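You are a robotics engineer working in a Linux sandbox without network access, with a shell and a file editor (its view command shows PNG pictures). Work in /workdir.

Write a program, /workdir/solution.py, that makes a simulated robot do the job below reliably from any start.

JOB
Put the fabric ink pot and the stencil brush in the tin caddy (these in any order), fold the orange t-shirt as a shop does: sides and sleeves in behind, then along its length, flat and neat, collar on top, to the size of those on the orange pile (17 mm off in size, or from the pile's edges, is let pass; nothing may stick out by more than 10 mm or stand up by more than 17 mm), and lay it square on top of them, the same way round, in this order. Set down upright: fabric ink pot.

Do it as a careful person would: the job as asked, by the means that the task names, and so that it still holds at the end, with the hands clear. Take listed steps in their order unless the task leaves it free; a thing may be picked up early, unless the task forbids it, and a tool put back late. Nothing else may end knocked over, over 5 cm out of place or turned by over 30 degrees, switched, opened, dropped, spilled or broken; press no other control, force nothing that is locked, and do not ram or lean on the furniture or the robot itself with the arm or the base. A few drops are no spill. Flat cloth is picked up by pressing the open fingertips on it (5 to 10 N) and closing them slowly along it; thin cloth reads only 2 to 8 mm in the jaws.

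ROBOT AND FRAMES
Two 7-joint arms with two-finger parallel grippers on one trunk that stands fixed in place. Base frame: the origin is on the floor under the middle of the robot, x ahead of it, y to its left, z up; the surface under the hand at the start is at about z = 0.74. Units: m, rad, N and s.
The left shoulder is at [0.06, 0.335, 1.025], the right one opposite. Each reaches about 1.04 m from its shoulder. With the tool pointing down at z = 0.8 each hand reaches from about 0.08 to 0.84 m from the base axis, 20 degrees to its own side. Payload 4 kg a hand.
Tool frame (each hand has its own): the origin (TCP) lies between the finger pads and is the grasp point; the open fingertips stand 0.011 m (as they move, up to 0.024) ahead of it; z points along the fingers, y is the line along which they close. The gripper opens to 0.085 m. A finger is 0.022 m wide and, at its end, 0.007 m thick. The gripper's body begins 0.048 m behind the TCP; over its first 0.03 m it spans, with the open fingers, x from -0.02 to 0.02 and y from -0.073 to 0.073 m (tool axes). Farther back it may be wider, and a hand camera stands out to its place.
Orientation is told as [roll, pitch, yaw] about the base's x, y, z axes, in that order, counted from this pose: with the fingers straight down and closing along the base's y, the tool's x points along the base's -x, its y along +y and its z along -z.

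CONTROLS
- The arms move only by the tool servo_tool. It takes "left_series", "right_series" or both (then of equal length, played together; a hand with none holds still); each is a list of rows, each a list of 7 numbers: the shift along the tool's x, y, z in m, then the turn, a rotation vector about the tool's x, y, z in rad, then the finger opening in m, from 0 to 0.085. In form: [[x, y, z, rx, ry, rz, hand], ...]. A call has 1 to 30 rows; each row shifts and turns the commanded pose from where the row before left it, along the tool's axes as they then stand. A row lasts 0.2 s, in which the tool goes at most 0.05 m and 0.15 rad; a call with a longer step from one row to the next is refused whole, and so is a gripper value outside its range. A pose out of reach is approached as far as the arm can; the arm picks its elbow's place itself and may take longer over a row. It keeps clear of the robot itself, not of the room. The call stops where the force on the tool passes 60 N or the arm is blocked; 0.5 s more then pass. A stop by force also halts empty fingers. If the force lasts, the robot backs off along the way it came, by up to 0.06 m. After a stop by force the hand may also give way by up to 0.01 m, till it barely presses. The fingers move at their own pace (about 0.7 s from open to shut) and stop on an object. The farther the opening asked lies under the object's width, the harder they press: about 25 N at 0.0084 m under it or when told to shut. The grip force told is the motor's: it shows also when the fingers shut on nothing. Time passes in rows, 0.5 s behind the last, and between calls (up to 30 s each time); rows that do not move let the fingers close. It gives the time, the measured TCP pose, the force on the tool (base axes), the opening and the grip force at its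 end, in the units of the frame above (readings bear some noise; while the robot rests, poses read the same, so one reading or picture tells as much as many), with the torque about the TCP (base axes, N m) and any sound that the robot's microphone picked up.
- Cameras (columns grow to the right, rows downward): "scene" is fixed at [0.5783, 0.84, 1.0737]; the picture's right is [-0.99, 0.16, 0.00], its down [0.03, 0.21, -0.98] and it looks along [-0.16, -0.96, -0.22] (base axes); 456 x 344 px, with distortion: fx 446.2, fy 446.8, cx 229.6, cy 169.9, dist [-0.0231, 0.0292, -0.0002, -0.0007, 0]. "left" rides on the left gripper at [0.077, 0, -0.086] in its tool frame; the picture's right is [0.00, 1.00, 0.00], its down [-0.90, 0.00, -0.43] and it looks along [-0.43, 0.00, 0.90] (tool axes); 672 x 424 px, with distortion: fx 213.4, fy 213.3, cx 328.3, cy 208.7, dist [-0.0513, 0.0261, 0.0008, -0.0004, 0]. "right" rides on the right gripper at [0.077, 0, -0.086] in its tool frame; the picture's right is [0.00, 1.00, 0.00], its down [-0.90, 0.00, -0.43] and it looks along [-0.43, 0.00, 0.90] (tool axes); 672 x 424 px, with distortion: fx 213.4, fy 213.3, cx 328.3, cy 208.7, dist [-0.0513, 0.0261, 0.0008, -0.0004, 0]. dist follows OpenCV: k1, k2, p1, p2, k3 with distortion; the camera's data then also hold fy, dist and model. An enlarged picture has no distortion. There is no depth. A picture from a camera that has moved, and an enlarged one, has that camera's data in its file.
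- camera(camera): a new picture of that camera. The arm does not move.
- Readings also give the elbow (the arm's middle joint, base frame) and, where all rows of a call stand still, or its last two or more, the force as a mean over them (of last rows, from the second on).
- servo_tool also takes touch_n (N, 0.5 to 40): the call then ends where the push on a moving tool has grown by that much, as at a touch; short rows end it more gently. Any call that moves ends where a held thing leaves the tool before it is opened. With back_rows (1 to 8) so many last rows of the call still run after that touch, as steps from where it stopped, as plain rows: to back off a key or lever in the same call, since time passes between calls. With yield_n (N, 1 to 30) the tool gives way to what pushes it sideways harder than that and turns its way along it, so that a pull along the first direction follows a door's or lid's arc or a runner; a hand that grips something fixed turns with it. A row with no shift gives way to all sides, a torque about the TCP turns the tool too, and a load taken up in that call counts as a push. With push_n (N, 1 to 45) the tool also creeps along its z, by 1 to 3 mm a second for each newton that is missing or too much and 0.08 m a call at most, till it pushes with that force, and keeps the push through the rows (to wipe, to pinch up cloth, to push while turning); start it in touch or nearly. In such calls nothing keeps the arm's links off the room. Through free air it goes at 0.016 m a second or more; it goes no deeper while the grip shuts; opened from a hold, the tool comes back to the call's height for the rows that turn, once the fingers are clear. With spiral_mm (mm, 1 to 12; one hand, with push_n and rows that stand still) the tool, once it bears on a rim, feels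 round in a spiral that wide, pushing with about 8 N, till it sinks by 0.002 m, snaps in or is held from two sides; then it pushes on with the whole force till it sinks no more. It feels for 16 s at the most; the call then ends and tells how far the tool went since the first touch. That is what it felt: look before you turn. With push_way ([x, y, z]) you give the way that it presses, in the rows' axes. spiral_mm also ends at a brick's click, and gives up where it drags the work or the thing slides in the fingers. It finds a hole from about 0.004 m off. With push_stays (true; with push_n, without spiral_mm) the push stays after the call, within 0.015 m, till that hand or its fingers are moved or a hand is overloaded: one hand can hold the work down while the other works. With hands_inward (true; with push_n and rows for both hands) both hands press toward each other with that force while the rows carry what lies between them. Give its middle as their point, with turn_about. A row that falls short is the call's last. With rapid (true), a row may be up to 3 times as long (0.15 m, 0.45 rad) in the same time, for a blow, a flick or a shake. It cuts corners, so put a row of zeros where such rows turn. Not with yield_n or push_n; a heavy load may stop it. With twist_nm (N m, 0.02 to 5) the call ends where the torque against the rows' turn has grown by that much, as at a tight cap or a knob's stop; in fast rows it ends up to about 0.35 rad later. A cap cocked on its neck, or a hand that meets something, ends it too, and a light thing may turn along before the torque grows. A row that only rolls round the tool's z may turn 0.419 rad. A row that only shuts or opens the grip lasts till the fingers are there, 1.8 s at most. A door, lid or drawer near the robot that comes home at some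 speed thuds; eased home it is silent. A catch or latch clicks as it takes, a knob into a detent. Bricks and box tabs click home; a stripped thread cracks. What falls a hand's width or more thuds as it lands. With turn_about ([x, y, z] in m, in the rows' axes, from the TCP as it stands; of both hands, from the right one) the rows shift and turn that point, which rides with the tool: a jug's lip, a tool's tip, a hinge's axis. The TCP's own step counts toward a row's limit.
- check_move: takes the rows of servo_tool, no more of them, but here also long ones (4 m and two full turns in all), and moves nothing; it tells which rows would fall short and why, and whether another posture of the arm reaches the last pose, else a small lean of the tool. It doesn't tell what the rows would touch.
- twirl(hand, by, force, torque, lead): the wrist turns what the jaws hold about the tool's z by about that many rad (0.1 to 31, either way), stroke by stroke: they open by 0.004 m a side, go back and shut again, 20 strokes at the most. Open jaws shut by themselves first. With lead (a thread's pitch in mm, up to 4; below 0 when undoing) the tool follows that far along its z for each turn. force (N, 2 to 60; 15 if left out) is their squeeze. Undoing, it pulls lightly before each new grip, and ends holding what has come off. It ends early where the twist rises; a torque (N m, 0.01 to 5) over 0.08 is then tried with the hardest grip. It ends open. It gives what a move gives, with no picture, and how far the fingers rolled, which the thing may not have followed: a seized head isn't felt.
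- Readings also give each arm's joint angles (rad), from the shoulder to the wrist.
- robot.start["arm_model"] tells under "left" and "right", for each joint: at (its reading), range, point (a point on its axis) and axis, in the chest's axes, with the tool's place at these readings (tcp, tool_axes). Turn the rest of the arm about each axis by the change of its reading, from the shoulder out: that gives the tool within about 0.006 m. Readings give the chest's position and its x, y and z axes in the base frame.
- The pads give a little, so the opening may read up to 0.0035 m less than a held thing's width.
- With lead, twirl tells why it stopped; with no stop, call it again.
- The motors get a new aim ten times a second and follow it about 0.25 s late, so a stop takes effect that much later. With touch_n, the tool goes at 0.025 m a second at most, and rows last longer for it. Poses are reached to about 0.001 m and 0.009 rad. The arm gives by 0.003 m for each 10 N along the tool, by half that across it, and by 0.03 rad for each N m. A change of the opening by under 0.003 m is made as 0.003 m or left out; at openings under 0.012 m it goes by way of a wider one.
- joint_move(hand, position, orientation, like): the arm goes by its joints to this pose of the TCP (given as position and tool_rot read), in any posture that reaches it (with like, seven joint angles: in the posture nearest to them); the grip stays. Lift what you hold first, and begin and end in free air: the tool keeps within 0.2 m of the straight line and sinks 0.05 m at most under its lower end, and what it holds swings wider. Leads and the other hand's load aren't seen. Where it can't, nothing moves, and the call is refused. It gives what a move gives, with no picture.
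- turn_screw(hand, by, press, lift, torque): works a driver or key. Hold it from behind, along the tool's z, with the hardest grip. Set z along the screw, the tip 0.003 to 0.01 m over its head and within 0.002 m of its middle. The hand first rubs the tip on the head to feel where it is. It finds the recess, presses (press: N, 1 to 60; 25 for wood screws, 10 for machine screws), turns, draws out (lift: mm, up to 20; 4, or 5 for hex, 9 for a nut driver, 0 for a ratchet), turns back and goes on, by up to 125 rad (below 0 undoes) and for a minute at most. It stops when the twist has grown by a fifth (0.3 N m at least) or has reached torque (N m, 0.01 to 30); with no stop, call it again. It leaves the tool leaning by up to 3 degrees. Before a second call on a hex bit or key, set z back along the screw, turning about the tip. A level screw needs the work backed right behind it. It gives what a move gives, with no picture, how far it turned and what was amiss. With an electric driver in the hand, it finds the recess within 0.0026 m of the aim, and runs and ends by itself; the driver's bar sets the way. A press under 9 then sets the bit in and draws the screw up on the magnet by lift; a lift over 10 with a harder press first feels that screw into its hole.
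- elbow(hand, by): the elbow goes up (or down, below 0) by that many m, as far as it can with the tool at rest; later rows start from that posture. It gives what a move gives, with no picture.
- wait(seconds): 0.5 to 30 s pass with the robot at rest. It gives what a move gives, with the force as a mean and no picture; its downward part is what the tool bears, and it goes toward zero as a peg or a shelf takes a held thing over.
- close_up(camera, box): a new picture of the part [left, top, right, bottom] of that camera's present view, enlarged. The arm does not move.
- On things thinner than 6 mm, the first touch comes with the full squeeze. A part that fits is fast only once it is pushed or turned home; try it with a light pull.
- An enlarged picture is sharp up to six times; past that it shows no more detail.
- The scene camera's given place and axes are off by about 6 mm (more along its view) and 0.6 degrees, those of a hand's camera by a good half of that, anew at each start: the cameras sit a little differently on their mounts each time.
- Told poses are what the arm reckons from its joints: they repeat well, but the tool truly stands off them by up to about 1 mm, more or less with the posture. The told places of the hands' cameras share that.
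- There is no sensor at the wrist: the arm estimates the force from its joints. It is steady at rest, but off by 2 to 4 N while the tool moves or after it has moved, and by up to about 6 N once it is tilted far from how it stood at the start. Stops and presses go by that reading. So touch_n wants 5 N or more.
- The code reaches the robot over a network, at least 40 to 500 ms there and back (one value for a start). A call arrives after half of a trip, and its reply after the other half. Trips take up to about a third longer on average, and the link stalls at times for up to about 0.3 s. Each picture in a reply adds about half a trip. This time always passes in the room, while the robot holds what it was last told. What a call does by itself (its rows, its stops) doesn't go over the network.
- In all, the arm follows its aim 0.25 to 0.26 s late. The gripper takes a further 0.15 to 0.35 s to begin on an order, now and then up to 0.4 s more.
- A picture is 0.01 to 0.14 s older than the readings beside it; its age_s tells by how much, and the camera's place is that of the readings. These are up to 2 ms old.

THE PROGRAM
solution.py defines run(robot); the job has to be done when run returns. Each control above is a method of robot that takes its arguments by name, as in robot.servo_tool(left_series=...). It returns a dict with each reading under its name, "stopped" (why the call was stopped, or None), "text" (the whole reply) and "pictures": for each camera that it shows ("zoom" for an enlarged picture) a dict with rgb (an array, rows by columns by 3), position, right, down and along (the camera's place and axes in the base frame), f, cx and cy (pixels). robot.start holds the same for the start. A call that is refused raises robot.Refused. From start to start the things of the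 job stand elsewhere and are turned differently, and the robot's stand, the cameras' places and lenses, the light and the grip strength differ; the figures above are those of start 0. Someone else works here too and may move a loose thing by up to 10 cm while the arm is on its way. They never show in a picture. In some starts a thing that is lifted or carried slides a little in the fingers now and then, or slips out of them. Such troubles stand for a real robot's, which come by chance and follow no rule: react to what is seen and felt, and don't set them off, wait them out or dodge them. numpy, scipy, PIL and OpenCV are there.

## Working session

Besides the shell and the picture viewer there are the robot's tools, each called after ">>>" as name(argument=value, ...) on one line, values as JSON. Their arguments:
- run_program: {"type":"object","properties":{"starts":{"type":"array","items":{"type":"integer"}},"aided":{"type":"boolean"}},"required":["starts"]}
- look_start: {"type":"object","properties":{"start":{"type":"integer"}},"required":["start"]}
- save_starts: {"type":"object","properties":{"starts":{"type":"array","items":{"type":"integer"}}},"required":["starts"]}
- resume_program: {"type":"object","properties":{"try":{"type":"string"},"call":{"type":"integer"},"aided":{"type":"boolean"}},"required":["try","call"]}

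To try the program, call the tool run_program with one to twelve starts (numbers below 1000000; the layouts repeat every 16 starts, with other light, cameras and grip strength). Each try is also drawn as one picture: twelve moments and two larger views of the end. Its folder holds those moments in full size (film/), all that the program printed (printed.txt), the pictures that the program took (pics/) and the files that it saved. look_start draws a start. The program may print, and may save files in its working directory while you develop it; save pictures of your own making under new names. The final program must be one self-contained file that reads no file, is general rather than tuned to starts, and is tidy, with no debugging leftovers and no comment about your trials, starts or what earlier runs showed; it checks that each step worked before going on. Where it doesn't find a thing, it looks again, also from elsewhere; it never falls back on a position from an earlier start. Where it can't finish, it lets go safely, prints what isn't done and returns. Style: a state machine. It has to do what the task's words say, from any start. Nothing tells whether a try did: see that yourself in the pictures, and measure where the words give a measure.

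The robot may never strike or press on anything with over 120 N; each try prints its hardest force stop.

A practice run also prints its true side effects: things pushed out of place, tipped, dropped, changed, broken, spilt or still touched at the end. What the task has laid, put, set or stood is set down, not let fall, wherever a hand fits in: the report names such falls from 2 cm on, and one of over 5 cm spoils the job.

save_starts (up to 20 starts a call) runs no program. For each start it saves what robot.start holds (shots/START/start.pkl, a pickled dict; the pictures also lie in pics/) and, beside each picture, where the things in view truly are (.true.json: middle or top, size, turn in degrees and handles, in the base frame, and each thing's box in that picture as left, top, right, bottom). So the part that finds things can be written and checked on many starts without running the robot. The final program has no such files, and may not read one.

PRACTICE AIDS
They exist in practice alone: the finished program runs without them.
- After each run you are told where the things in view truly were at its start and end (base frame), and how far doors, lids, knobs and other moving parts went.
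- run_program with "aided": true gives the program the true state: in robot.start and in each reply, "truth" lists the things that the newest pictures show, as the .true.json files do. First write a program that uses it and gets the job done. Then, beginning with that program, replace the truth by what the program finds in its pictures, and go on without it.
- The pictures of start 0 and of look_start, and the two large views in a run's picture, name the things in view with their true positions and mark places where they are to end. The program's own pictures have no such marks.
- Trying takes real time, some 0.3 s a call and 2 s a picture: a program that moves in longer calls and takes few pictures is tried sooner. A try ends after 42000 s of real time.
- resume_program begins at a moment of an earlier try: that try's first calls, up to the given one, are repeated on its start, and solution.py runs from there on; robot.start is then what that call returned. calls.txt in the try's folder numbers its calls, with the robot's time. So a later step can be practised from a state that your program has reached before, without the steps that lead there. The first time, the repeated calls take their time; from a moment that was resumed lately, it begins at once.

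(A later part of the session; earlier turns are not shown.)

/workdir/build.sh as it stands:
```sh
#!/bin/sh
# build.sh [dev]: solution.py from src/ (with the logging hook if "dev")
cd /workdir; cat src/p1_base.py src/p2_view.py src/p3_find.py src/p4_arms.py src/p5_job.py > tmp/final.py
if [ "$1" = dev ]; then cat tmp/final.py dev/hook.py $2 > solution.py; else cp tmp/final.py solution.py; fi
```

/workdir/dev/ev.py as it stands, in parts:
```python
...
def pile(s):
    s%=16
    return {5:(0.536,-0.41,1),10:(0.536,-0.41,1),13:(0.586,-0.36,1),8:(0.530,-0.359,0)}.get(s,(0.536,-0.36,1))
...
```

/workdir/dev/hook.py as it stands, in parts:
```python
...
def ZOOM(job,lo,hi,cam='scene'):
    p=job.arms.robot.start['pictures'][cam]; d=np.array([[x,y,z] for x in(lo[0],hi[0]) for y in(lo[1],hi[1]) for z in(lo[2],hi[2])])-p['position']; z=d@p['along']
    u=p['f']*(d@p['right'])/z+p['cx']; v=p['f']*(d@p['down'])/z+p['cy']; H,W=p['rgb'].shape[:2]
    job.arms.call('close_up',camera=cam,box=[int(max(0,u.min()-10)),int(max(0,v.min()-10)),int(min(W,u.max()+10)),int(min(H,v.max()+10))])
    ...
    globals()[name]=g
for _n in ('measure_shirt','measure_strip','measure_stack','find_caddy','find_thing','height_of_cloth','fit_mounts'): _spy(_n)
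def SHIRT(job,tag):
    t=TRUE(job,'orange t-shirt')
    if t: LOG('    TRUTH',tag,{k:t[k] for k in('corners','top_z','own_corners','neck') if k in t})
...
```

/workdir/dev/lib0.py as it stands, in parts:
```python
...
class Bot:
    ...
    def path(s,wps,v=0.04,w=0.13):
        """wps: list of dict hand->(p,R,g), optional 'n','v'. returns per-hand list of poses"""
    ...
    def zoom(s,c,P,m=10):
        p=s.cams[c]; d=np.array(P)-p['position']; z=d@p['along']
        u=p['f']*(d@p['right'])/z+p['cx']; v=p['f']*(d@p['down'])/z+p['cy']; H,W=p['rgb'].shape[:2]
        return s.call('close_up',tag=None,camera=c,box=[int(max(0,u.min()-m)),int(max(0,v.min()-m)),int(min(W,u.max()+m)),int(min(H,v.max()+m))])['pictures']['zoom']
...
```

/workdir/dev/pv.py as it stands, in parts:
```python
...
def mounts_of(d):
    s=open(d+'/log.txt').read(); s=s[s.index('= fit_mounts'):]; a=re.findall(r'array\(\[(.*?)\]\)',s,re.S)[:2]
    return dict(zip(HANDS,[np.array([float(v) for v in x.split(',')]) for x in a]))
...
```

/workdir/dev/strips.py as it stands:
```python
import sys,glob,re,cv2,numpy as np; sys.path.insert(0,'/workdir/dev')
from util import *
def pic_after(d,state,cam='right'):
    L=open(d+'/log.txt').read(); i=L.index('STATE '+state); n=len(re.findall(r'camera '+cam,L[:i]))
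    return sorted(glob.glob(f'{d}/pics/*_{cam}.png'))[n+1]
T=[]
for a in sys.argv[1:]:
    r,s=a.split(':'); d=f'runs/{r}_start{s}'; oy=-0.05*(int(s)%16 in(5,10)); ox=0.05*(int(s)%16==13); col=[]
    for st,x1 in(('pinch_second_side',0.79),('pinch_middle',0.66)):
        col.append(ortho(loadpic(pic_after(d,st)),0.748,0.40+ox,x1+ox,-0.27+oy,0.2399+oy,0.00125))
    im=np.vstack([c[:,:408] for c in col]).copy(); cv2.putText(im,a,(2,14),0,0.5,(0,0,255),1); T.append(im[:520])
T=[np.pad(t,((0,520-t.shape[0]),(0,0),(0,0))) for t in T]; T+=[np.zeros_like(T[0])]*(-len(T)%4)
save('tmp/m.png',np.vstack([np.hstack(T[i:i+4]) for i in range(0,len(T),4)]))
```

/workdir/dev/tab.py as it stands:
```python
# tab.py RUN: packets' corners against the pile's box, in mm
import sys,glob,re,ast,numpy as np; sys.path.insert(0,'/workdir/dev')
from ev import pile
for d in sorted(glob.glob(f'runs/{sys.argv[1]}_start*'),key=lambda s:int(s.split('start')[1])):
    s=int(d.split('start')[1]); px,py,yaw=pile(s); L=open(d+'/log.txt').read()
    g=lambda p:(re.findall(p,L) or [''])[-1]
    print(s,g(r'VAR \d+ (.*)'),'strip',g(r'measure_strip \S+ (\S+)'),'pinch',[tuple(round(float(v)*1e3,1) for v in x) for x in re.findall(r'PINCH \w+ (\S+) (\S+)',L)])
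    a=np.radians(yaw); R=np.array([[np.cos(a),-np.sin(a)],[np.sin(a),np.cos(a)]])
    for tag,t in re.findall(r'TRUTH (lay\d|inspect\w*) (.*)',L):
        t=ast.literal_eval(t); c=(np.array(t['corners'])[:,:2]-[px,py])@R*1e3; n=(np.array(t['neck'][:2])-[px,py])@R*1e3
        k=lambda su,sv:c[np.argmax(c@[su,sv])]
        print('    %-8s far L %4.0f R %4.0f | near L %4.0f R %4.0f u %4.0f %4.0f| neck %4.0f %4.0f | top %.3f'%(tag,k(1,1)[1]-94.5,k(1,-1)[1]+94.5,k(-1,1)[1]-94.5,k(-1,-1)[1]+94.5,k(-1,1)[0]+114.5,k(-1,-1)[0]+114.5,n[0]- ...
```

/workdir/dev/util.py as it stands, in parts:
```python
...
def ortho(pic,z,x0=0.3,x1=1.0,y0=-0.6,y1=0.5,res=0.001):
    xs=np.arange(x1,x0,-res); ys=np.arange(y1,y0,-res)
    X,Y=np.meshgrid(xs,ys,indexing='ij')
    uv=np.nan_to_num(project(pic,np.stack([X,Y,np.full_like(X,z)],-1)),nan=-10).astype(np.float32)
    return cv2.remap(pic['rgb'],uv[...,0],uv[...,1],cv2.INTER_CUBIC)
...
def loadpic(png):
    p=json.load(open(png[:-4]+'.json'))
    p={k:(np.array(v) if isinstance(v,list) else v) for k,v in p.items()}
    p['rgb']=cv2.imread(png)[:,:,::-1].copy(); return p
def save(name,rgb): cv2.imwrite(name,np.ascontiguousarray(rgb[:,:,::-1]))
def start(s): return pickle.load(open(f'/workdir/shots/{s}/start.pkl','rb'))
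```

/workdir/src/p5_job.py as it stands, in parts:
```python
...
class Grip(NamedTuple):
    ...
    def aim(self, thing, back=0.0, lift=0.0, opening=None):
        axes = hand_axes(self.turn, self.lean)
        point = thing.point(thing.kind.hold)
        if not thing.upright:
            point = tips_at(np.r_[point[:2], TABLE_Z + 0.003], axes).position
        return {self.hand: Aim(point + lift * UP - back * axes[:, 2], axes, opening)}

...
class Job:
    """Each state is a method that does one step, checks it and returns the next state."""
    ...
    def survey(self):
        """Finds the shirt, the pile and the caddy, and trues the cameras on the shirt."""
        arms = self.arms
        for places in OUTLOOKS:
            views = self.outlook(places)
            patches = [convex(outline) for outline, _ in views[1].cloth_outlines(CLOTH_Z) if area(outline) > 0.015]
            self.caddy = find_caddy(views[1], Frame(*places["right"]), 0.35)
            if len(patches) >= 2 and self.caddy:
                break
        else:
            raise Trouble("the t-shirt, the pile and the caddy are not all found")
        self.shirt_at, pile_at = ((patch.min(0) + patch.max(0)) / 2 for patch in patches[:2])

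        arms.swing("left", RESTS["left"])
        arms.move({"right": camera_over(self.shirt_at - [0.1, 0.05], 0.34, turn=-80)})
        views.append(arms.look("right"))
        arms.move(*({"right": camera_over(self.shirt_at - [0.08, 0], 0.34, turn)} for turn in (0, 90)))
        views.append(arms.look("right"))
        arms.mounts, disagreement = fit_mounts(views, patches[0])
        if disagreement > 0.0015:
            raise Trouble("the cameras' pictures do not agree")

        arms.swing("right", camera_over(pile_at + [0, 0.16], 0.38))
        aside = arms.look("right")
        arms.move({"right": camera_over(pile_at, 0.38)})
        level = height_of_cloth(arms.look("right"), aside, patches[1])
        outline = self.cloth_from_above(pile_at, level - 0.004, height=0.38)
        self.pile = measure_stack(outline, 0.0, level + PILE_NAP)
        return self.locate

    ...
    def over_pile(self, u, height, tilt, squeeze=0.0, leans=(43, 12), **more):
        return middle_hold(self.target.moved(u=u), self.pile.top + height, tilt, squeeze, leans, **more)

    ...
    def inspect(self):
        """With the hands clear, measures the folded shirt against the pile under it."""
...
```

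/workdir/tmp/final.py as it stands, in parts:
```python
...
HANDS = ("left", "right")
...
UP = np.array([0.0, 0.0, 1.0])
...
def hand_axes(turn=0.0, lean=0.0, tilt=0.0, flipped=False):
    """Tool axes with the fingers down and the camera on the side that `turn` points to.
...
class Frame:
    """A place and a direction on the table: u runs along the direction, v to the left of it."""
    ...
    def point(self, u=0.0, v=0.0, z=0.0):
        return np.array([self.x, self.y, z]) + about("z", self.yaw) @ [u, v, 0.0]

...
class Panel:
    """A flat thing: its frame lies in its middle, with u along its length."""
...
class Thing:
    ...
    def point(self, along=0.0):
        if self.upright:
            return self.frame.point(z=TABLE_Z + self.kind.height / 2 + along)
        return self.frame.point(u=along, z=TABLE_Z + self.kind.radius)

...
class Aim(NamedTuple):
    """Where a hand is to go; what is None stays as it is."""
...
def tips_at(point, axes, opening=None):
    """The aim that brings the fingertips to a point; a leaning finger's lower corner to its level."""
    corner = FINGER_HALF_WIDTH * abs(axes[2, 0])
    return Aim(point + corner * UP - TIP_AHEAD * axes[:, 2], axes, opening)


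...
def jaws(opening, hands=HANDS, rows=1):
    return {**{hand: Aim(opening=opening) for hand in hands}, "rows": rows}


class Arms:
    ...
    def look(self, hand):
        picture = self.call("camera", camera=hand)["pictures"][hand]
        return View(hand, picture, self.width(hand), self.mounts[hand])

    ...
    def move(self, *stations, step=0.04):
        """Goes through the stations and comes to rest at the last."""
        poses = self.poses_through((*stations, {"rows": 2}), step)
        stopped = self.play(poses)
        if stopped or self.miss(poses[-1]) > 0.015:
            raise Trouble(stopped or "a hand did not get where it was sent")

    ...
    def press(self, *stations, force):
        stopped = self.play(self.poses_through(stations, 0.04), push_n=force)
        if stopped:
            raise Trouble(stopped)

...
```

View /workdir/tmp/m.png

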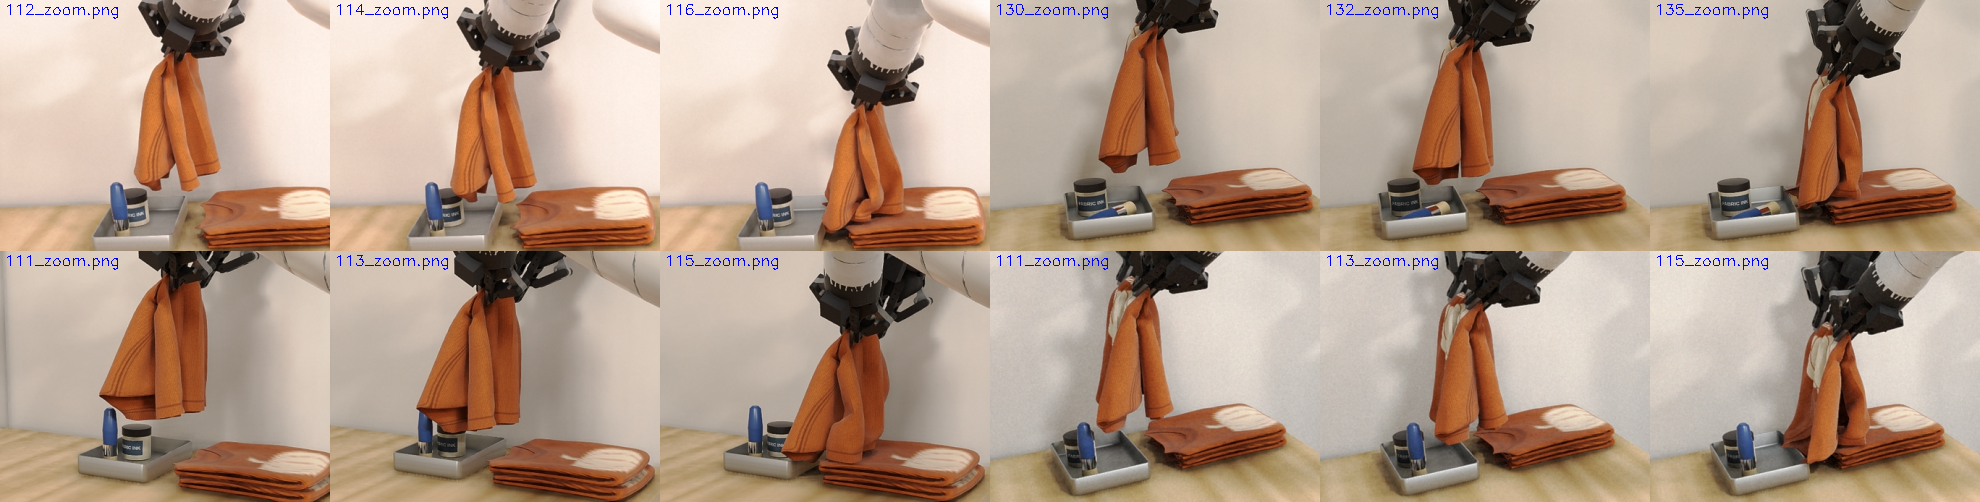

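```bash
cd /workdir; tail -9 dev/e10.py | cut -c1-330; for d in runs/012_start* runs/013_start*; do echo -n "$d "; head -1 $d/printed.txt | tr '\n' ' '; grep -E "^p3" $d/printed.txt | tr '\n' ' '; grep -E "^\[\[" $d/printed.txt | tail -1 | python3 -c "
import sys,ast,numpy as np
s=sys.stdin.read().strip(); i=s.rindex(' '); c=(np.array(ast.literal_eval(s[:i]))[:,:2]-[0.536,-0.36])*1e3; k=lambda a,b:c[np.argmax(c@[a,b])]
print('far %3.0f near %3.0f skew %3.0f len %3.0f'%(k(1,1)[1]-k(1,-1)[1],k(-1,1)[1]-k(-1,-1)[1],(k(1,1)[1]+k(1,-1)[1]-k(-1,1)[1]-k(-1,-1)[1])/2,np.ptp(c[:,0])),s[i:])"; done; python3 dev/ev.py 012 0
```

```text
def ident(robot): return min(ID,key=lambda k:np.linalg.norm(np.array(ID[k])-robot.start['left_position'][:2]))
V={0:(0.045,0.05,44,6,0.06),1:(0.045,0.05,44,6,0.07),2:(0.045,0.05,44,6,0.08),
4:(0.036,0.041,47,2,0.06),6:(0.036,0.041,47,2,0.07),11:(0.036,0.041,47,2,0.08),
16:(0.028,0.033,51,0,0.065),17:(0.028,0.033,51,0,0.075),
18:(0.056,0.06,40,12,0.07,0.016),20:(0.05,0.055,42,8,0.07,0.014)}
def run(robot):
    b=Bot(robot); s=ident(robot); print(s,V[s])
    try: clear(b); seq(b,V[s])
    except RuntimeError as e: print(e)
runs/012_start0 0 (0.045, 0.05, 44, 6, 0.06) p3 0.0065 0.0079 far 176 near 165 skew  -8 len 214  0.818
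runs/012_start1 1 (0.045, 0.05, 44, 6, 0.07) p3 0.0065 0.0071 far 183 near 154 skew -20 len 211  0.824
runs/012_start11 11 (0.036, 0.041, 47, 2, 0.08) p3 0.0072 0.0072 far 196 near 164 skew   8 len 201  0.823
runs/012_start16 16 (0.028, 0.033, 51, 0, 0.065) p3 0.0052 0.0071 far 198 near 165 skew  -5 len 207  0.821
runs/012_start17 17 (0.028, 0.033, 51, 0, 0.075) p3 0.0072 0.0076 far 205 near 173 skew   3 len 201  0.819
runs/012_start18 18 (0.056, 0.06, 40, 12, 0.07, 0.016) p3 0.0068 0.0095 far 185 near 172 skew   2 len 204  0.816
runs/012_start2 2 (0.045, 0.05, 44, 6, 0.08) p3 0.008 0.0071 far 196 near 156 skew   2 len 203  0.824
runs/012_start20 20 (0.05, 0.055, 42, 8, 0.07, 0.014) p3 0.0069 0.0073 far 203 near 173 skew   7 len 196  0.824
runs/012_start4 4 (0.036, 0.041, 47, 2, 0.06) p3 0.0068 0.0073 far 181 near 164 skew -14 len 215  0.819
runs/012_start6 6 (0.036, 0.041, 47, 2, 0.07) p3 0.0056 0.0076 far 181 near 156 skew -19 len 215  0.825
runs/013_start0 0 (0.056, 0.016, 0.06, 40, 12, 0) p3 0.0065 0.0076 far 195 near 187 skew -17 len 225  0.817
runs/013_start1 1 (0.056, 0.016, 0.06, 40, 12, 0.005) p3 0.0061 0.0075 far 207 near 173 skew  -3 len 214  0.82
runs/013_start11 11 (0.056, 0.022, 0.06, 32, 2, 0.005) p3 0.0052 0.0076 far 192 near 184 skew -20 len 226  0.823
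runs/013_start16 16 (0.062, 0.028, 0.06, 37, 12, 0) p3 0.006 0.0069 far 202 near 187 skew   2 len 218  0.819
runs/013_start17 17 (0.062, 0.028, 0.06, 37, 12, 0.005) p3 0.0064 0.0072 far 204 near 183 skew   9 len 213  0.815
runs/013_start18 18 (0.056, 0.022, 0.052, 40, 12, 0.003) p3 0.006 0.0071 far 191 near 184 skew -17 len 227  0.82
runs/013_start2 2 (0.056, 0.022, 0.06, 40, 12, 0) p3 0.0068 0.0077 far 183 near 180 skew  -8 len 218  0.815
runs/013_start20 20 (0.05, 0.016, 0.056, 36, 2, 0.003) p3 0.0059 0.0059 far 192 near 174 skew  -8 len 213  0.818
runs/013_start4 4 (0.056, 0.022, 0.06, 40, 12, 0.005) runs/013_start6 6 (0.056, 0.016, 0.06, 32, 2, 0) p3 0.0052 0.0068 far 189 near 179 skew -13 len 221  0.82Traceback (most recent call last):
  File "<string>", line 3, in <module>
    s=sys.stdin.read().strip(); i=s.rindex(' '); c=(np.array(ast.literal_eval(s[:i]))[:,:2]-[0.536,-0.36])*1e3; k=lambda a,b:c[np.argmax(c@[a,b])]
                                  ~~~~~~~~^^^^^
ValueError: substring not found
```

View /workdir/tmp/m.png

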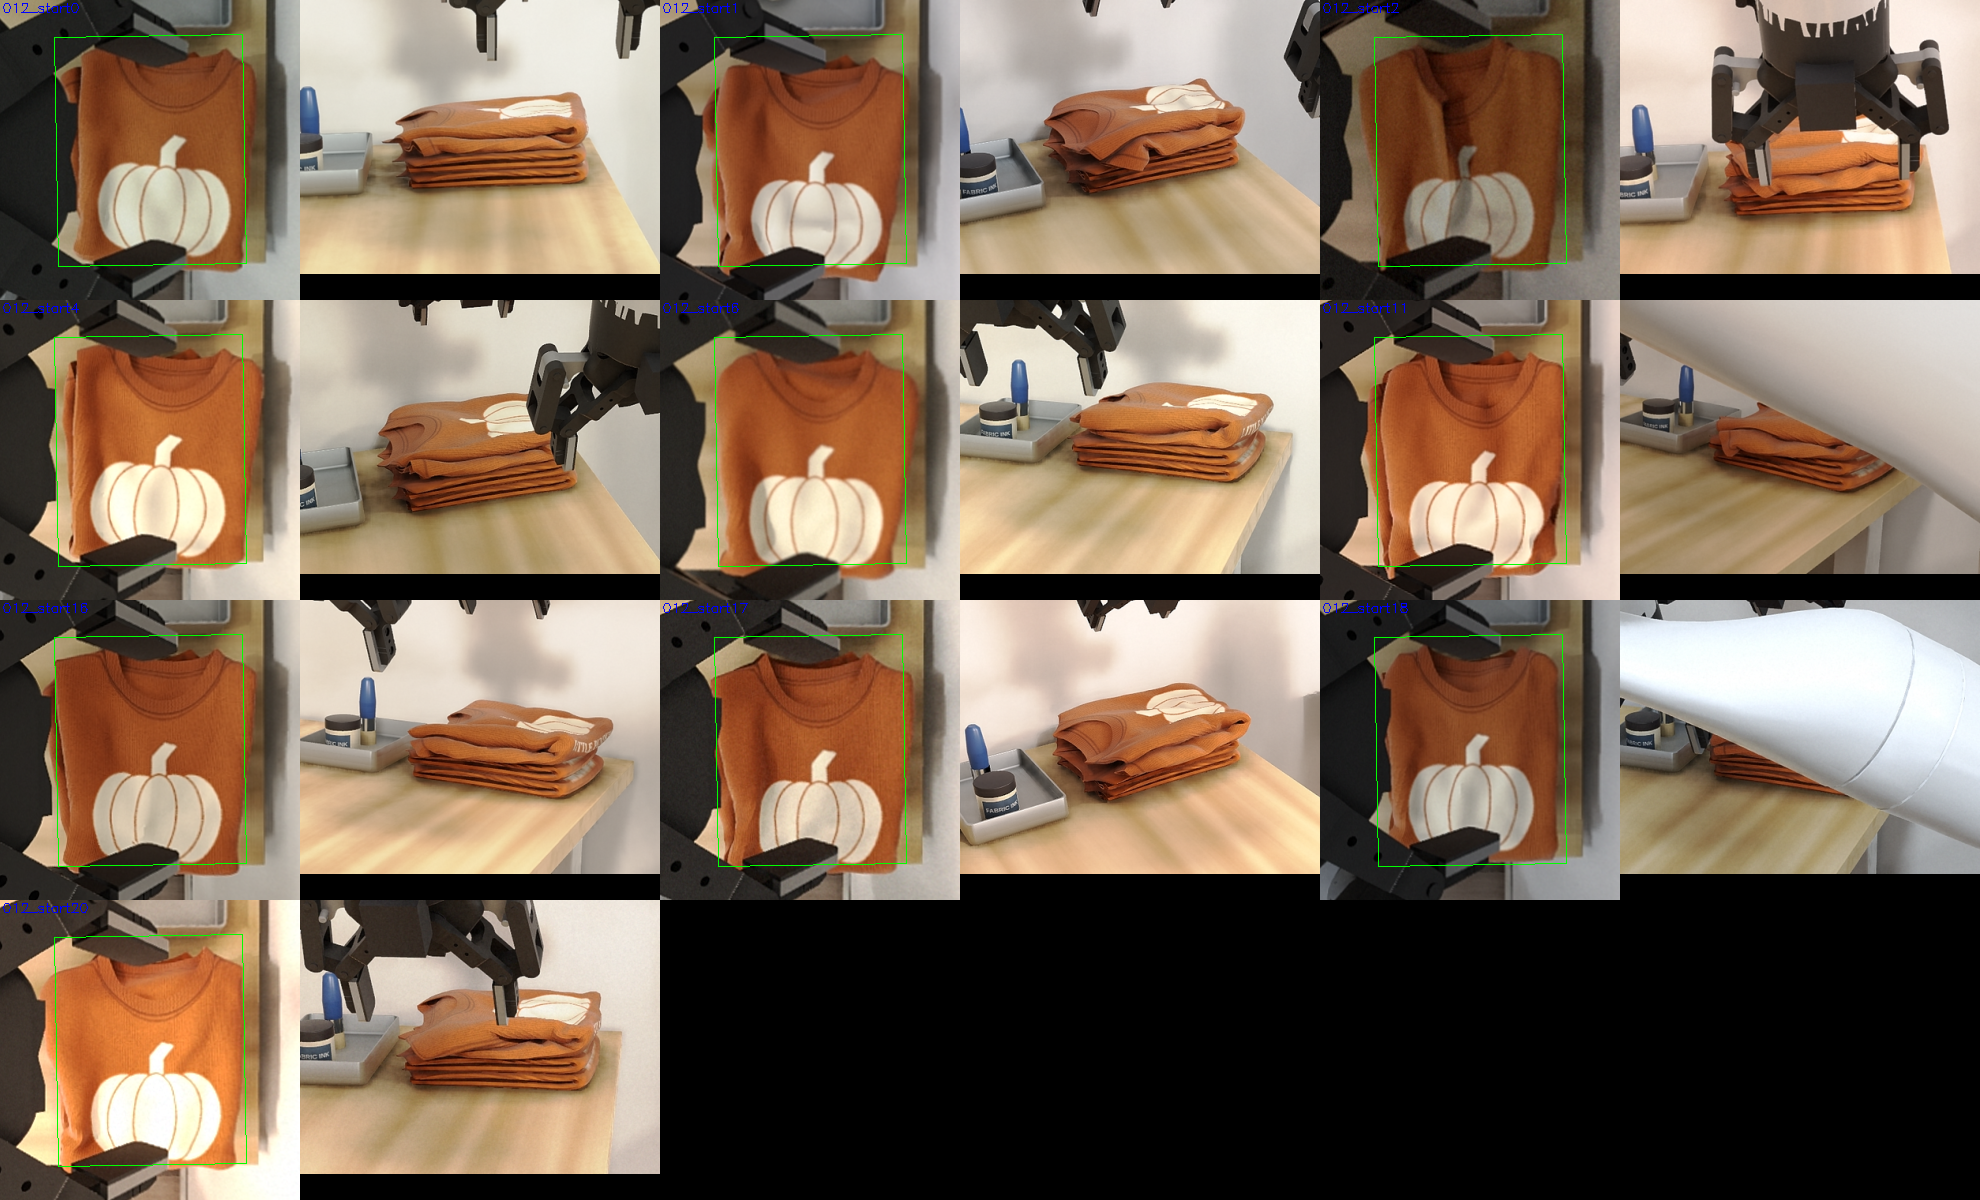

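```bash
cd /workdir
for s in 12 16 11; do grep "STATE release" runs/016_start$s/log.txt; done; sed -n '118,128p' runs/016_start12/calls.txt | cut -c1-100; grep -E "^  \[12[0-8]\]" runs/016_start12/log.txt; for d in runs/013_start*; do grep -E "^\[\[" $d/printed.txt | awk '{printf "%s ",$NF}'; echo -n "| "; done
cat >> dev/hook.py <<'E'
import re as _re
def START(): return int(_re.search(r'start(\d+)',_os.getcwd()).group(1))
def RESUME(robot,run,holding=True):
    s=open(f'/workdir/runs/{run}_start{START()}/log.txt').read(); job=Job(robot)
    a=_re.findall(r'array\(\[(.*?)\]\)',s[s.index('= fit_mounts'):],_re.S)[:2]
    job.arms.mounts=dict(zip(HANDS,[np.array([float(v) for v in x.split(',')]) for x in a]))
    def panel(n):
        v=[float(x) for x in _re.findall(n+r' \((\S+),(\S+),(\S+)\) (\S+)x(\S+) top (\S+)',s)[0]]; return Panel(Frame(*v[:3]),*v[3:])
    job.pile=panel('measure_stack'); job.shirt=panel('measure_shirt'); job.target=job.pile.frame; job.to_fetch=[]
    if holding: job.arms.asked={h:0.0 for h in HANDS}
    return job
E
cat > dev/x2.py <<'E'
def run(robot):
    s=RESUME(robot,'016'); A=s.arms; fold=0.0165-s.pile.length/2; c=s.pile.frame.point(z=0.74)
    def shot(tag):
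        A.look('left'); A.look('right'); SHIRT(s,'inspect_'+tag); ZOOM(s,c+[-0.15,-0.13,0],c+[0.15,0.13,0.11])
    def both(u,h,vl,vr,op,leans=(35,8),**k):
        f=s.pile.frame
        return {**{hd:tips_at(f.point(u,v,s.pile.top+h),hand_axes(f.yaw-90,l,8),op) for hd,v,l in zip(HANDS,(vl,vr),leans)},**k}
    A.move(jaws(0.03),s.over_pile(fold-0.023,0.073,15,step=0.02),both(0.03,0.13,0.07,-0.07,0.045)); shot('free')
    for k in range(2):
        A.move(both(0.055,0.05,0.062,-0.072,0.045),{'left':both(0.055,0.016,0.062,-0.072,0.045)['left'],'step':0.015})
        A.press(jaws(0.045,['left'],2),force=5); p=A.aim('left').position
        A.press({'left':Aim(p+[0,-0.014,0]),'step':0.004},force=5)
        A.move({'left':Aim(A.aim('left').position+0.04*UP)},both(0.03,0.13,0.07,-0.07,0.045)); shot(f'drag{k}')
    s.to_do=['lay it square on the pile']; s.inspect()
E
./build.sh dev dev/x2.py
```

```text
STATE release call=120 real=1161
STATE release call=103 real=1251
STATE release call=103 real=1121
118 273.9 s camera
119 274.0 s camera
120 274.1 s camera
121 277.4 s servo_tool
122 278.4 s servo_tool
123 279.7 s servo_tool
124 279.8 s close_up
125 282.8 s servo_tool
126 286.3 s servo_tool
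127 286.3 s camera
128 287.9 s wait
  [120] t=273.9 camera scene  
  [121] t=277.4 servo_tool   
  [122] t=278.4 servo_tool  {'push_n': 10} 
  [123] t=279.7 servo_tool   
  [124] t=279.7 close_up scene  
  [125] t=282.8 servo_tool   
  [126] t=286.3 servo_tool   
  [127] t=286.3 camera right  
  [128] t=287.9 wait   
0.817 0.817 | 0.825 0.82 | 0.823 0.823 | 0.819 0.819 | 0.816 0.815 | 0.82 0.82 | 0.816 0.815 | 0.82 0.818 | | 0.82 0.82 | 
```

>>> resume_program(try="016_start12", call=120, aided=true)

```text
start 12: the program ran to its end; ended at 297 s after 22 calls; force stops 0; side effects: none; picture: runs/017_start12/film.png
truly, at the start (base frame, m): fabric ink pot middle [0.56, -0.204, 0.766], turned -90.0 degrees; tin caddy top [0.735, -0.365, 0.743], turned -90.0 degrees; stencil brush middle [0.536, 0.324, 0.752], turned -72.0 degrees; orange t-shirt middle [0.646, -0.005, 0.742], its own corners (two of the hem, then the upper outer ends) [[0.415, 0.161, 0.742], [0.415, -0.172, 0.742], [0.761, -0.258, 0.743], [0.761, 0.247, 0.743]], the middle of its top edge [0.849, -0.005, 0.742], 100% lying open; folded orange t-shirt middle [0.536, -0.36, 0.771], turned -89.0 degrees; folded orange t-shirt middle [0.535, -0.368, 0.75], turned -91.0 degrees; tin caddy middle [0.735, -0.365, 0.755], turned -90.0 degrees
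truly, at the end (base frame, m): fabric ink pot middle [0.755, -0.402, 0.77], turned 175.0 degrees; tin caddy top [0.735, -0.365, 0.743], turned -90.0 degrees; stencil brush middle [0.737, -0.332, 0.756], turned -49.0 degrees; orange t-shirt middle [0.526, -0.357, 0.796], its own corners (two of the hem, then the upper outer ends) [[0.618, -0.318, 0.786], [0.591, -0.422, 0.784], [0.59, -0.33, 0.811], [0.588, -0.353, 0.785]], the middle of its top edge [0.644, -0.353, 0.785], 29% lying open; folded orange t-shirt middle [0.536, -0.36, 0.771], turned -89.0 degrees; folded orange t-shirt middle [0.535, -0.368, 0.75], turned -91.0 degrees; tin caddy middle [0.735, -0.365, 0.755], turned -90.0 degrees
```

>>> resume_program(try="016_start16", call=103, aided=true)

```text
start 16: the program crashed; ended at 278 s after 22 calls; force stops 0; side effects: none; picture: runs/018_start16/film.png
truly, at the start (base frame, m): fabric ink pot middle [0.51, -0.214, 0.766], turned -98.0 degrees; tin caddy top [0.735, -0.365, 0.743], turned -90.0 degrees; stencil brush middle [0.545, 0.254, 0.787], turned -113.0 degrees; orange t-shirt middle [0.646, -0.005, 0.742], its own corners (two of the hem, then the upper outer ends) [[0.415, 0.162, 0.742], [0.415, -0.171, 0.742], [0.761, -0.257, 0.743], [0.761, 0.247, 0.743]], the middle of its top edge [0.849, -0.005, 0.742], 100% lying open; folded orange t-shirt middle [0.536, -0.36, 0.771], turned -89.0 degrees; folded orange t-shirt middle [0.535, -0.368, 0.75], turned -91.0 degrees; checked napkin middle [0.607, 0.469, 0.76], its own corners [[0.706, 0.527, 0.741], [0.652, 0.406, 0.741], [0.652, 0.416, 0.756], [0.493, 0.545, 0.741]], 28% lying open; tin caddy middle [0.735, -0.365, 0.755], turned -90.0 degrees
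truly, at the end (base frame, m): fabric ink pot middle [0.753, -0.397, 0.77], turned 171.0 degrees; tin caddy top [0.735, -0.365, 0.743], turned -90.0 degrees; stencil brush middle [0.761, -0.326, 0.791], turned -164.0 degrees; orange t-shirt middle [0.528, -0.357, 0.795], its own corners (two of the hem, then the upper outer ends) [[0.599, -0.274, 0.785], [0.616, -0.415, 0.785], [0.598, -0.343, 0.795], [0.57, -0.357, 0.796]], the middle of its top edge [0.646, -0.355, 0.783], 30% lying open; folded orange t-shirt middle [0.536, -0.36, 0.771], turned -89.0 degrees; folded orange t-shirt middle [0.535, -0.368, 0.75], turned -91.0 degrees; tin caddy middle [0.735, -0.365, 0.755], turned -90.0 degrees
Traceback (most recent call last):
  File "solution.py", line 1189, in run
    s.to_do=['lay it square on the pile']; s.inspect()
                                           ~~~~~~~~~^^
  File "solution.py", line 1154, in g
    r=f(s)
  File "solution.py", line 1097, in inspect
    raise Trouble("the t-shirt stands out over the pile")
<run_path>.Trouble: the t-shirt stands out over the pile
```

```bash
cd /workdir; python3 dev/tab.py 017; python3 dev/tab.py 018; grep -A1 push_n runs/018_start16/log.txt | cut -c1-110; python3 - <<'E'
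import sys,glob; sys.path.insert(0,'dev')
from util import *
from ev import pile
R=[]
for d in('runs/017_start12','runs/018_start16'):
    row=[]
    for l,z in zip(sorted(glob.glob(d+'/pics/*left.png'))[-3:],sorted(glob.glob(d+'/pics/*zoom.png'))[:3]):
        a=cv2.imread(z)[:,:,::-1]; a=cv2.resize(a,(360,300),interpolation=cv2.INTER_AREA)
        im=ortho(loadpic(l),0.795,0.386,0.6855,-0.51,-0.2105)[:300,:300].copy(); cv2.rectangle(im,(55,35),(245,265),(0,255,0),1); row+=[im,a]
    R.append(np.hstack(row))
save('tmp/m.png',np.vstack(R))
E
```

```text
12  strip  pinch []
    inspect_free far L   22 R   -0 | near L  -17 R   10 u    3   11| neck   -6    6 | top 0.818
    inspect_drag0 far L   19 R   -0 | near L  -16 R   10 u    3   11| neck   -6    5 | top 0.818
    inspect_drag1 far L   14 R   -0 | near L  -15 R   10 u    4   11| neck   -6    5 | top 0.820
    inspect  far L   14 R   -0 | near L  -15 R   10 u    4   11| neck   -6    5 | top 0.820
16  strip  pinch []
    inspect_free far L   17 R   10 | near L  -18 R    4 u    3   19| neck   -5    4 | top 0.819
    inspect_drag0 far L   22 R   10 | near L   -7 R    4 u   11   19| neck   -4    4 | top 0.818
    inspect_drag1 far L   23 R    9 | near L   -7 R    4 u   10   19| neck   -4    3 | top 0.818
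  [6] t=260.6 servo_tool  {'push_n': 5} 
       l [ 0.5861 -0.2851  0.8227] F [1.6, 1.2, 1.8] w 0.0452 el [0.45 0.19 1.1 ] q [ 0.4  1.4 -1.3  0.9  1.2 
  [7] t=262.0 servo_tool  {'push_n': 5} 
       l [ 0.5858 -0.3007  0.8215] F [0.0, 2.9, -0.1] w 0.0452 el [0.44 0.17 1.09] q [ 0.4  1.4 -1.3  0.8  1.2
--
  [13] t=267.4 servo_tool  {'push_n': 5} 
       l [ 0.5865 -0.2847  0.8226] F [1.7, 1.5, 2.5] w 0.0452 el [0.45 0.19 1.1 ] q [ 0.4  1.4 -1.3  0.9  1.2 
  [14] t=268.7 servo_tool  {'push_n': 5} 
       l [ 0.5864 -0.2993  0.8217] F [2.0, 2.8, 0.5] w 0.0452 el [0.44 0.17 1.1 ] q [ 0.4  1.4 -1.3  0.9  1.2 
```

View /workdir/tmp/m.png

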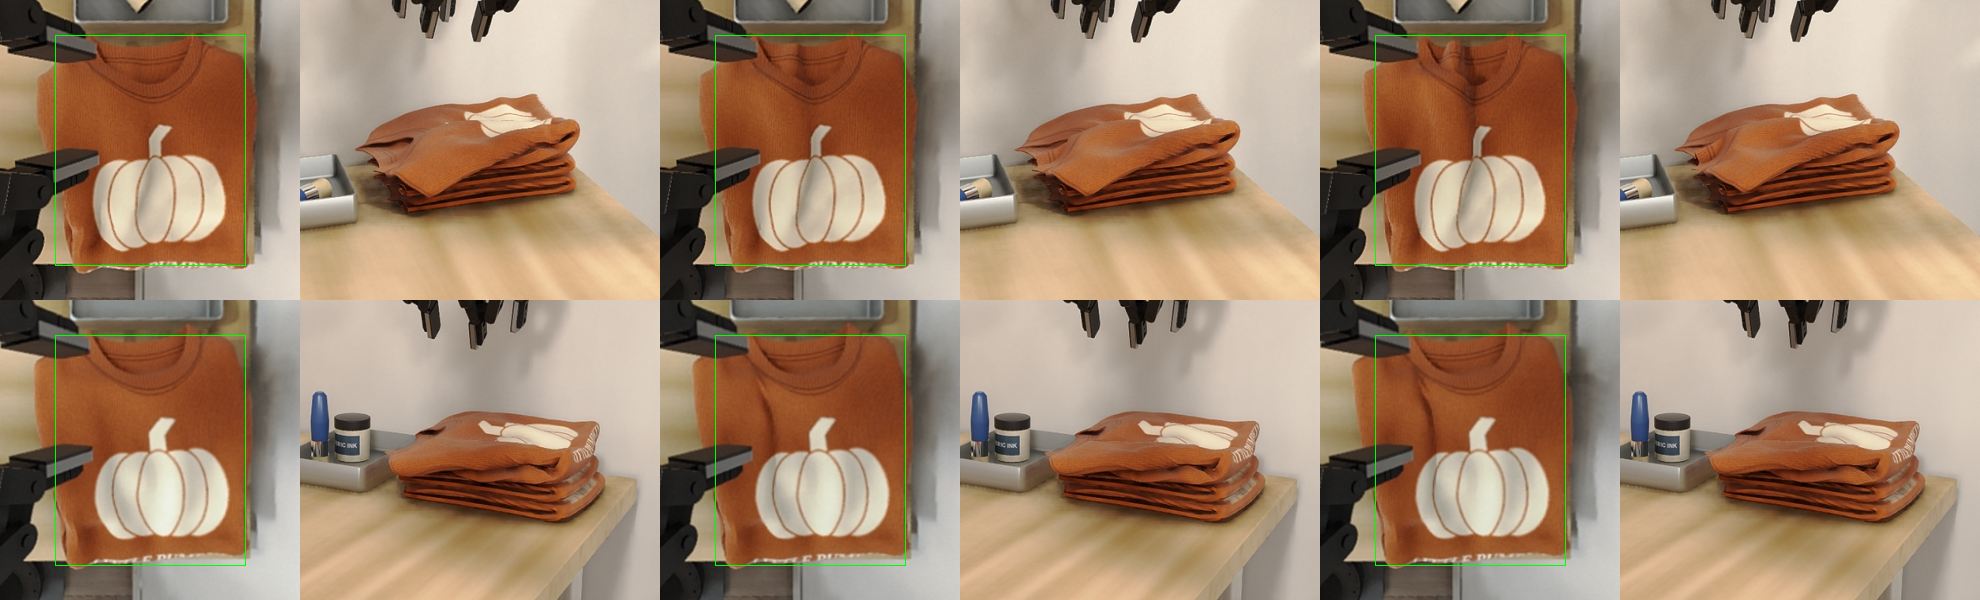

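```bash
cd /workdir; python3 - <<'E'
import glob,re,ast,numpy as np
for d in sorted(glob.glob('runs/01[23]_start*')):
    T=[ast.literal_eval(t) for t in re.findall(r'TRUTH (.*)',open(d+'/log.txt').read())]
    if len(T)<4: continue
    a,b,h,e=T[0],T[1],T[2],T[-1]; ca=np.array(a['corners']); c=np.array(b['corners']); o=np.array(b['own_corners']); mid=c[:,0].mean(); yh=o[:2,1].mean(); oa=np.array(a['own_corners'])
    k=lambda c,x,y:c[np.argmax(c[:,:2]@[x,y])]
    ce=np.array(e['corners']); oe=np.array(e['own_corners']); oh=np.array(h['own_corners'])
    print(d[5:].ljust(12),'fold1 Ltip %3.0f'%((oa[3,0]-ca[:,0].min())*1e3),'| strip W hem %3.0f col %3.0f'%((k(c,1,-1)[0]-k(c,-1,-1)[0])*1e3,(k(c,1,1)[0]-k(c,-1,1)[0])*1e3),'hemgap %3.0f'%((o[1,0]-o[0,0])*1e3),'Rtip',np.round([(mid-o[2,0])*1e3,(o[2,1]-yh)*1e3]),'Ltip',np.round([(mid-o[3,0])*1e3,(o[3,1]-yh)*1e3]),
      '| hang v',np.round((oh[:,1]+.357)*1e3),'u',np.round((oh[:,0]-.68)*1e3),'| end v',np.round((oe[:,1]+.36)*1e3),'L %3.0f R %3.0f'%((k(ce,1,1)[1]+.2655)*1e3,(k(ce,1,-1)[1]+.4545)*1e3))
E
```

```text
012_start0   fold1 Ltip 126 | strip W hem 179 col 150 hemgap  54 Rtip [ 61. 341.] Ltip [-47. 325.] | hang v [ 64. -25.  52.   7.] u [-10.  -4.  17. -21.] | end v [ 62. -31.  44.  -3.] L -19 R  -7
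012_start1   fold1 Ltip 108 | strip W hem 178 col 165 hemgap  59 Rtip [ 70. 342.] Ltip [-28. 330.] | hang v [ 80. -51.  57.   1.] u [  3. -20.  22. -16.] | end v [ 92. -56.  47.  -2.] L -16 R -10
012_start11  fold1 Ltip 114 | strip W hem 183 col 163 hemgap  60 Rtip [ 65. 344.] Ltip [-29. 320.] | hang v [ 87. -47.  66.   2.] u [-12.  -9.  25. -16.] | end v [ 91. -67.  54.  -8.] L   7 R  -1
012_start16  fold1 Ltip 114 | strip W hem 178 col 163 hemgap  64 Rtip [ 61. 344.] Ltip [-36. 322.] | hang v [ 81. -41.  57.  -8.] u [-13.  -8.  15. -11.] | end v [ 86. -55.  45. -17.] L  -3 R -12
012_start17  fold1 Ltip 116 | strip W hem 183 col 176 hemgap  59 Rtip [ 57. 343.] Ltip [-29. 329.] | hang v [ 85. -30.  46. -14.] u [ -7. -20.   8.  -8.] | end v [ 93. -38.  38. -22.] L   9 R  -8
012_start18  fold1 Ltip 104 | strip W hem 189 col 161 hemgap  79 Rtip [ 59. 343.] Ltip [-27. 328.] | hang v [ 45. -41.  52. -17.] u [ -5.   0.  22. -15.] | end v [ 51. -37.  58. -15.] L   3 R   7
012_start2   fold1 Ltip 102 | strip W hem 185 col 155 hemgap  59 Rtip [ 61. 346.] Ltip [-13. 324.] | hang v [ 74. -30.  51.  -8.] u [  0. -16.  14. -15.] | end v [ 81. -36.  42. -18.] L  10 R   3
012_start20  fold1 Ltip 118 | strip W hem 176 col 173 hemgap  58 Rtip [ 60. 344.] Ltip [-47. 328.] | hang v [ 44. -20.  49.  -7.] u [-10.  -6.   8. -13.] | end v [ 47. -29.  42.  -9.] L  12 R  -3
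012_start4   fold1 Ltip 106 | strip W hem 186 col 150 hemgap  77 Rtip [ 57. 342.] Ltip [-30. 330.] | hang v [ 58. -56.  49.  -7.] u [ -8.  -1.  24. -11.] | end v [ 53. -82.  41. -12.] L -21 R -14
012_start6   fold1 Ltip 137 | strip W hem 182 col 166 hemgap  64 Rtip [ 68. 346.] Ltip [-59. 342.] | hang v [ 42. -26.  49. -20.] u [-13. -19.   4.   4.] | end v [ 46. -46.  39. -30.] L -22 R -14
013_start0   fold1 Ltip 127 | strip W hem 205 col 183 hemgap 102 Rtip [ 48. 342.] Ltip [-17. 320.] | hang v [ 46. -27.  36.  -1.] u [  4.  18.  14. -23.] | end v [ 49. -40.  30.  -2.] L -11 R -16
013_start1   fold1 Ltip  95 | strip W hem 192 col 170 hemgap  98 Rtip [ 45. 348.] Ltip [  2. 327.] | hang v [ 51. -31.  25.   1.] u [ -1. -20.  23. -15.] | end v [ 61. -59.  31.  11.] L   9 R -10
013_start11  fold1 Ltip 124 | strip W hem 201 col 194 hemgap 103 Rtip [ 40. 342.] Ltip [-30. 330.] | hang v [ 48. -53.  29.  -8.] u [ -5.   9.  11. -23.] | end v [ 67. -70.  26. -12.] L -21 R -24
013_start16  fold1 Ltip 116 | strip W hem 199 col 184 hemgap  83 Rtip [ 45. 344.] Ltip [-21. 320.] | hang v [ 36. -18.  30. -12.] u [ -1.  -6.  18. -22.] | end v [ 32. -31.  35. -13.] L   6 R  -8
013_start17  fold1 Ltip 122 | strip W hem 202 col 182 hemgap  90 Rtip [ 47. 342.] Ltip [-20. 318.] | hang v [ 24. -27.  20.   6.] u [  8.   4.  32. -36.] | end v [ 50. -65.  40.  -1.] L  15 R  -1
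013_start18  fold1 Ltip 120 | strip W hem 209 col 181 hemgap 102 Rtip [ 43. 346.] Ltip [-14. 320.] | hang v [ 58. -26.  31.  -8.] u [ 11.   9.  18. -11.] | end v [ 74. -42.  25.  -6.] L -16 R -17
013_start2   fold1 Ltip 118 | strip W hem 202 col 168 hemgap  94 Rtip [ 44. 347.] Ltip [-11. 323.] | hang v [ 34. -19.  32.   1.] u [  7.  -3.  31. -27.] | end v [ 48. -34.  43.   6.] L -10 R  -4
013_start20  fold1 Ltip 120 | strip W hem 200 col 188 hemgap  88 Rtip [ 48. 340.] Ltip [-21. 324.] | hang v [ 50. -52.  30. -12.] u [  2.   7.  15. -21.] | end v [ 55. -66.  25. -13.] L -10 R -13
013_start6   fold1 Ltip 132 | strip W hem 205 col 183 hemgap  99 Rtip [ 44. 344.] Ltip [-44. 340.] | hang v [ 28. -45.  17.  -7.] u [-10.   6.  -5. -19.] | end v [ 32. -75.  16.   1.] L -16 R -15
```

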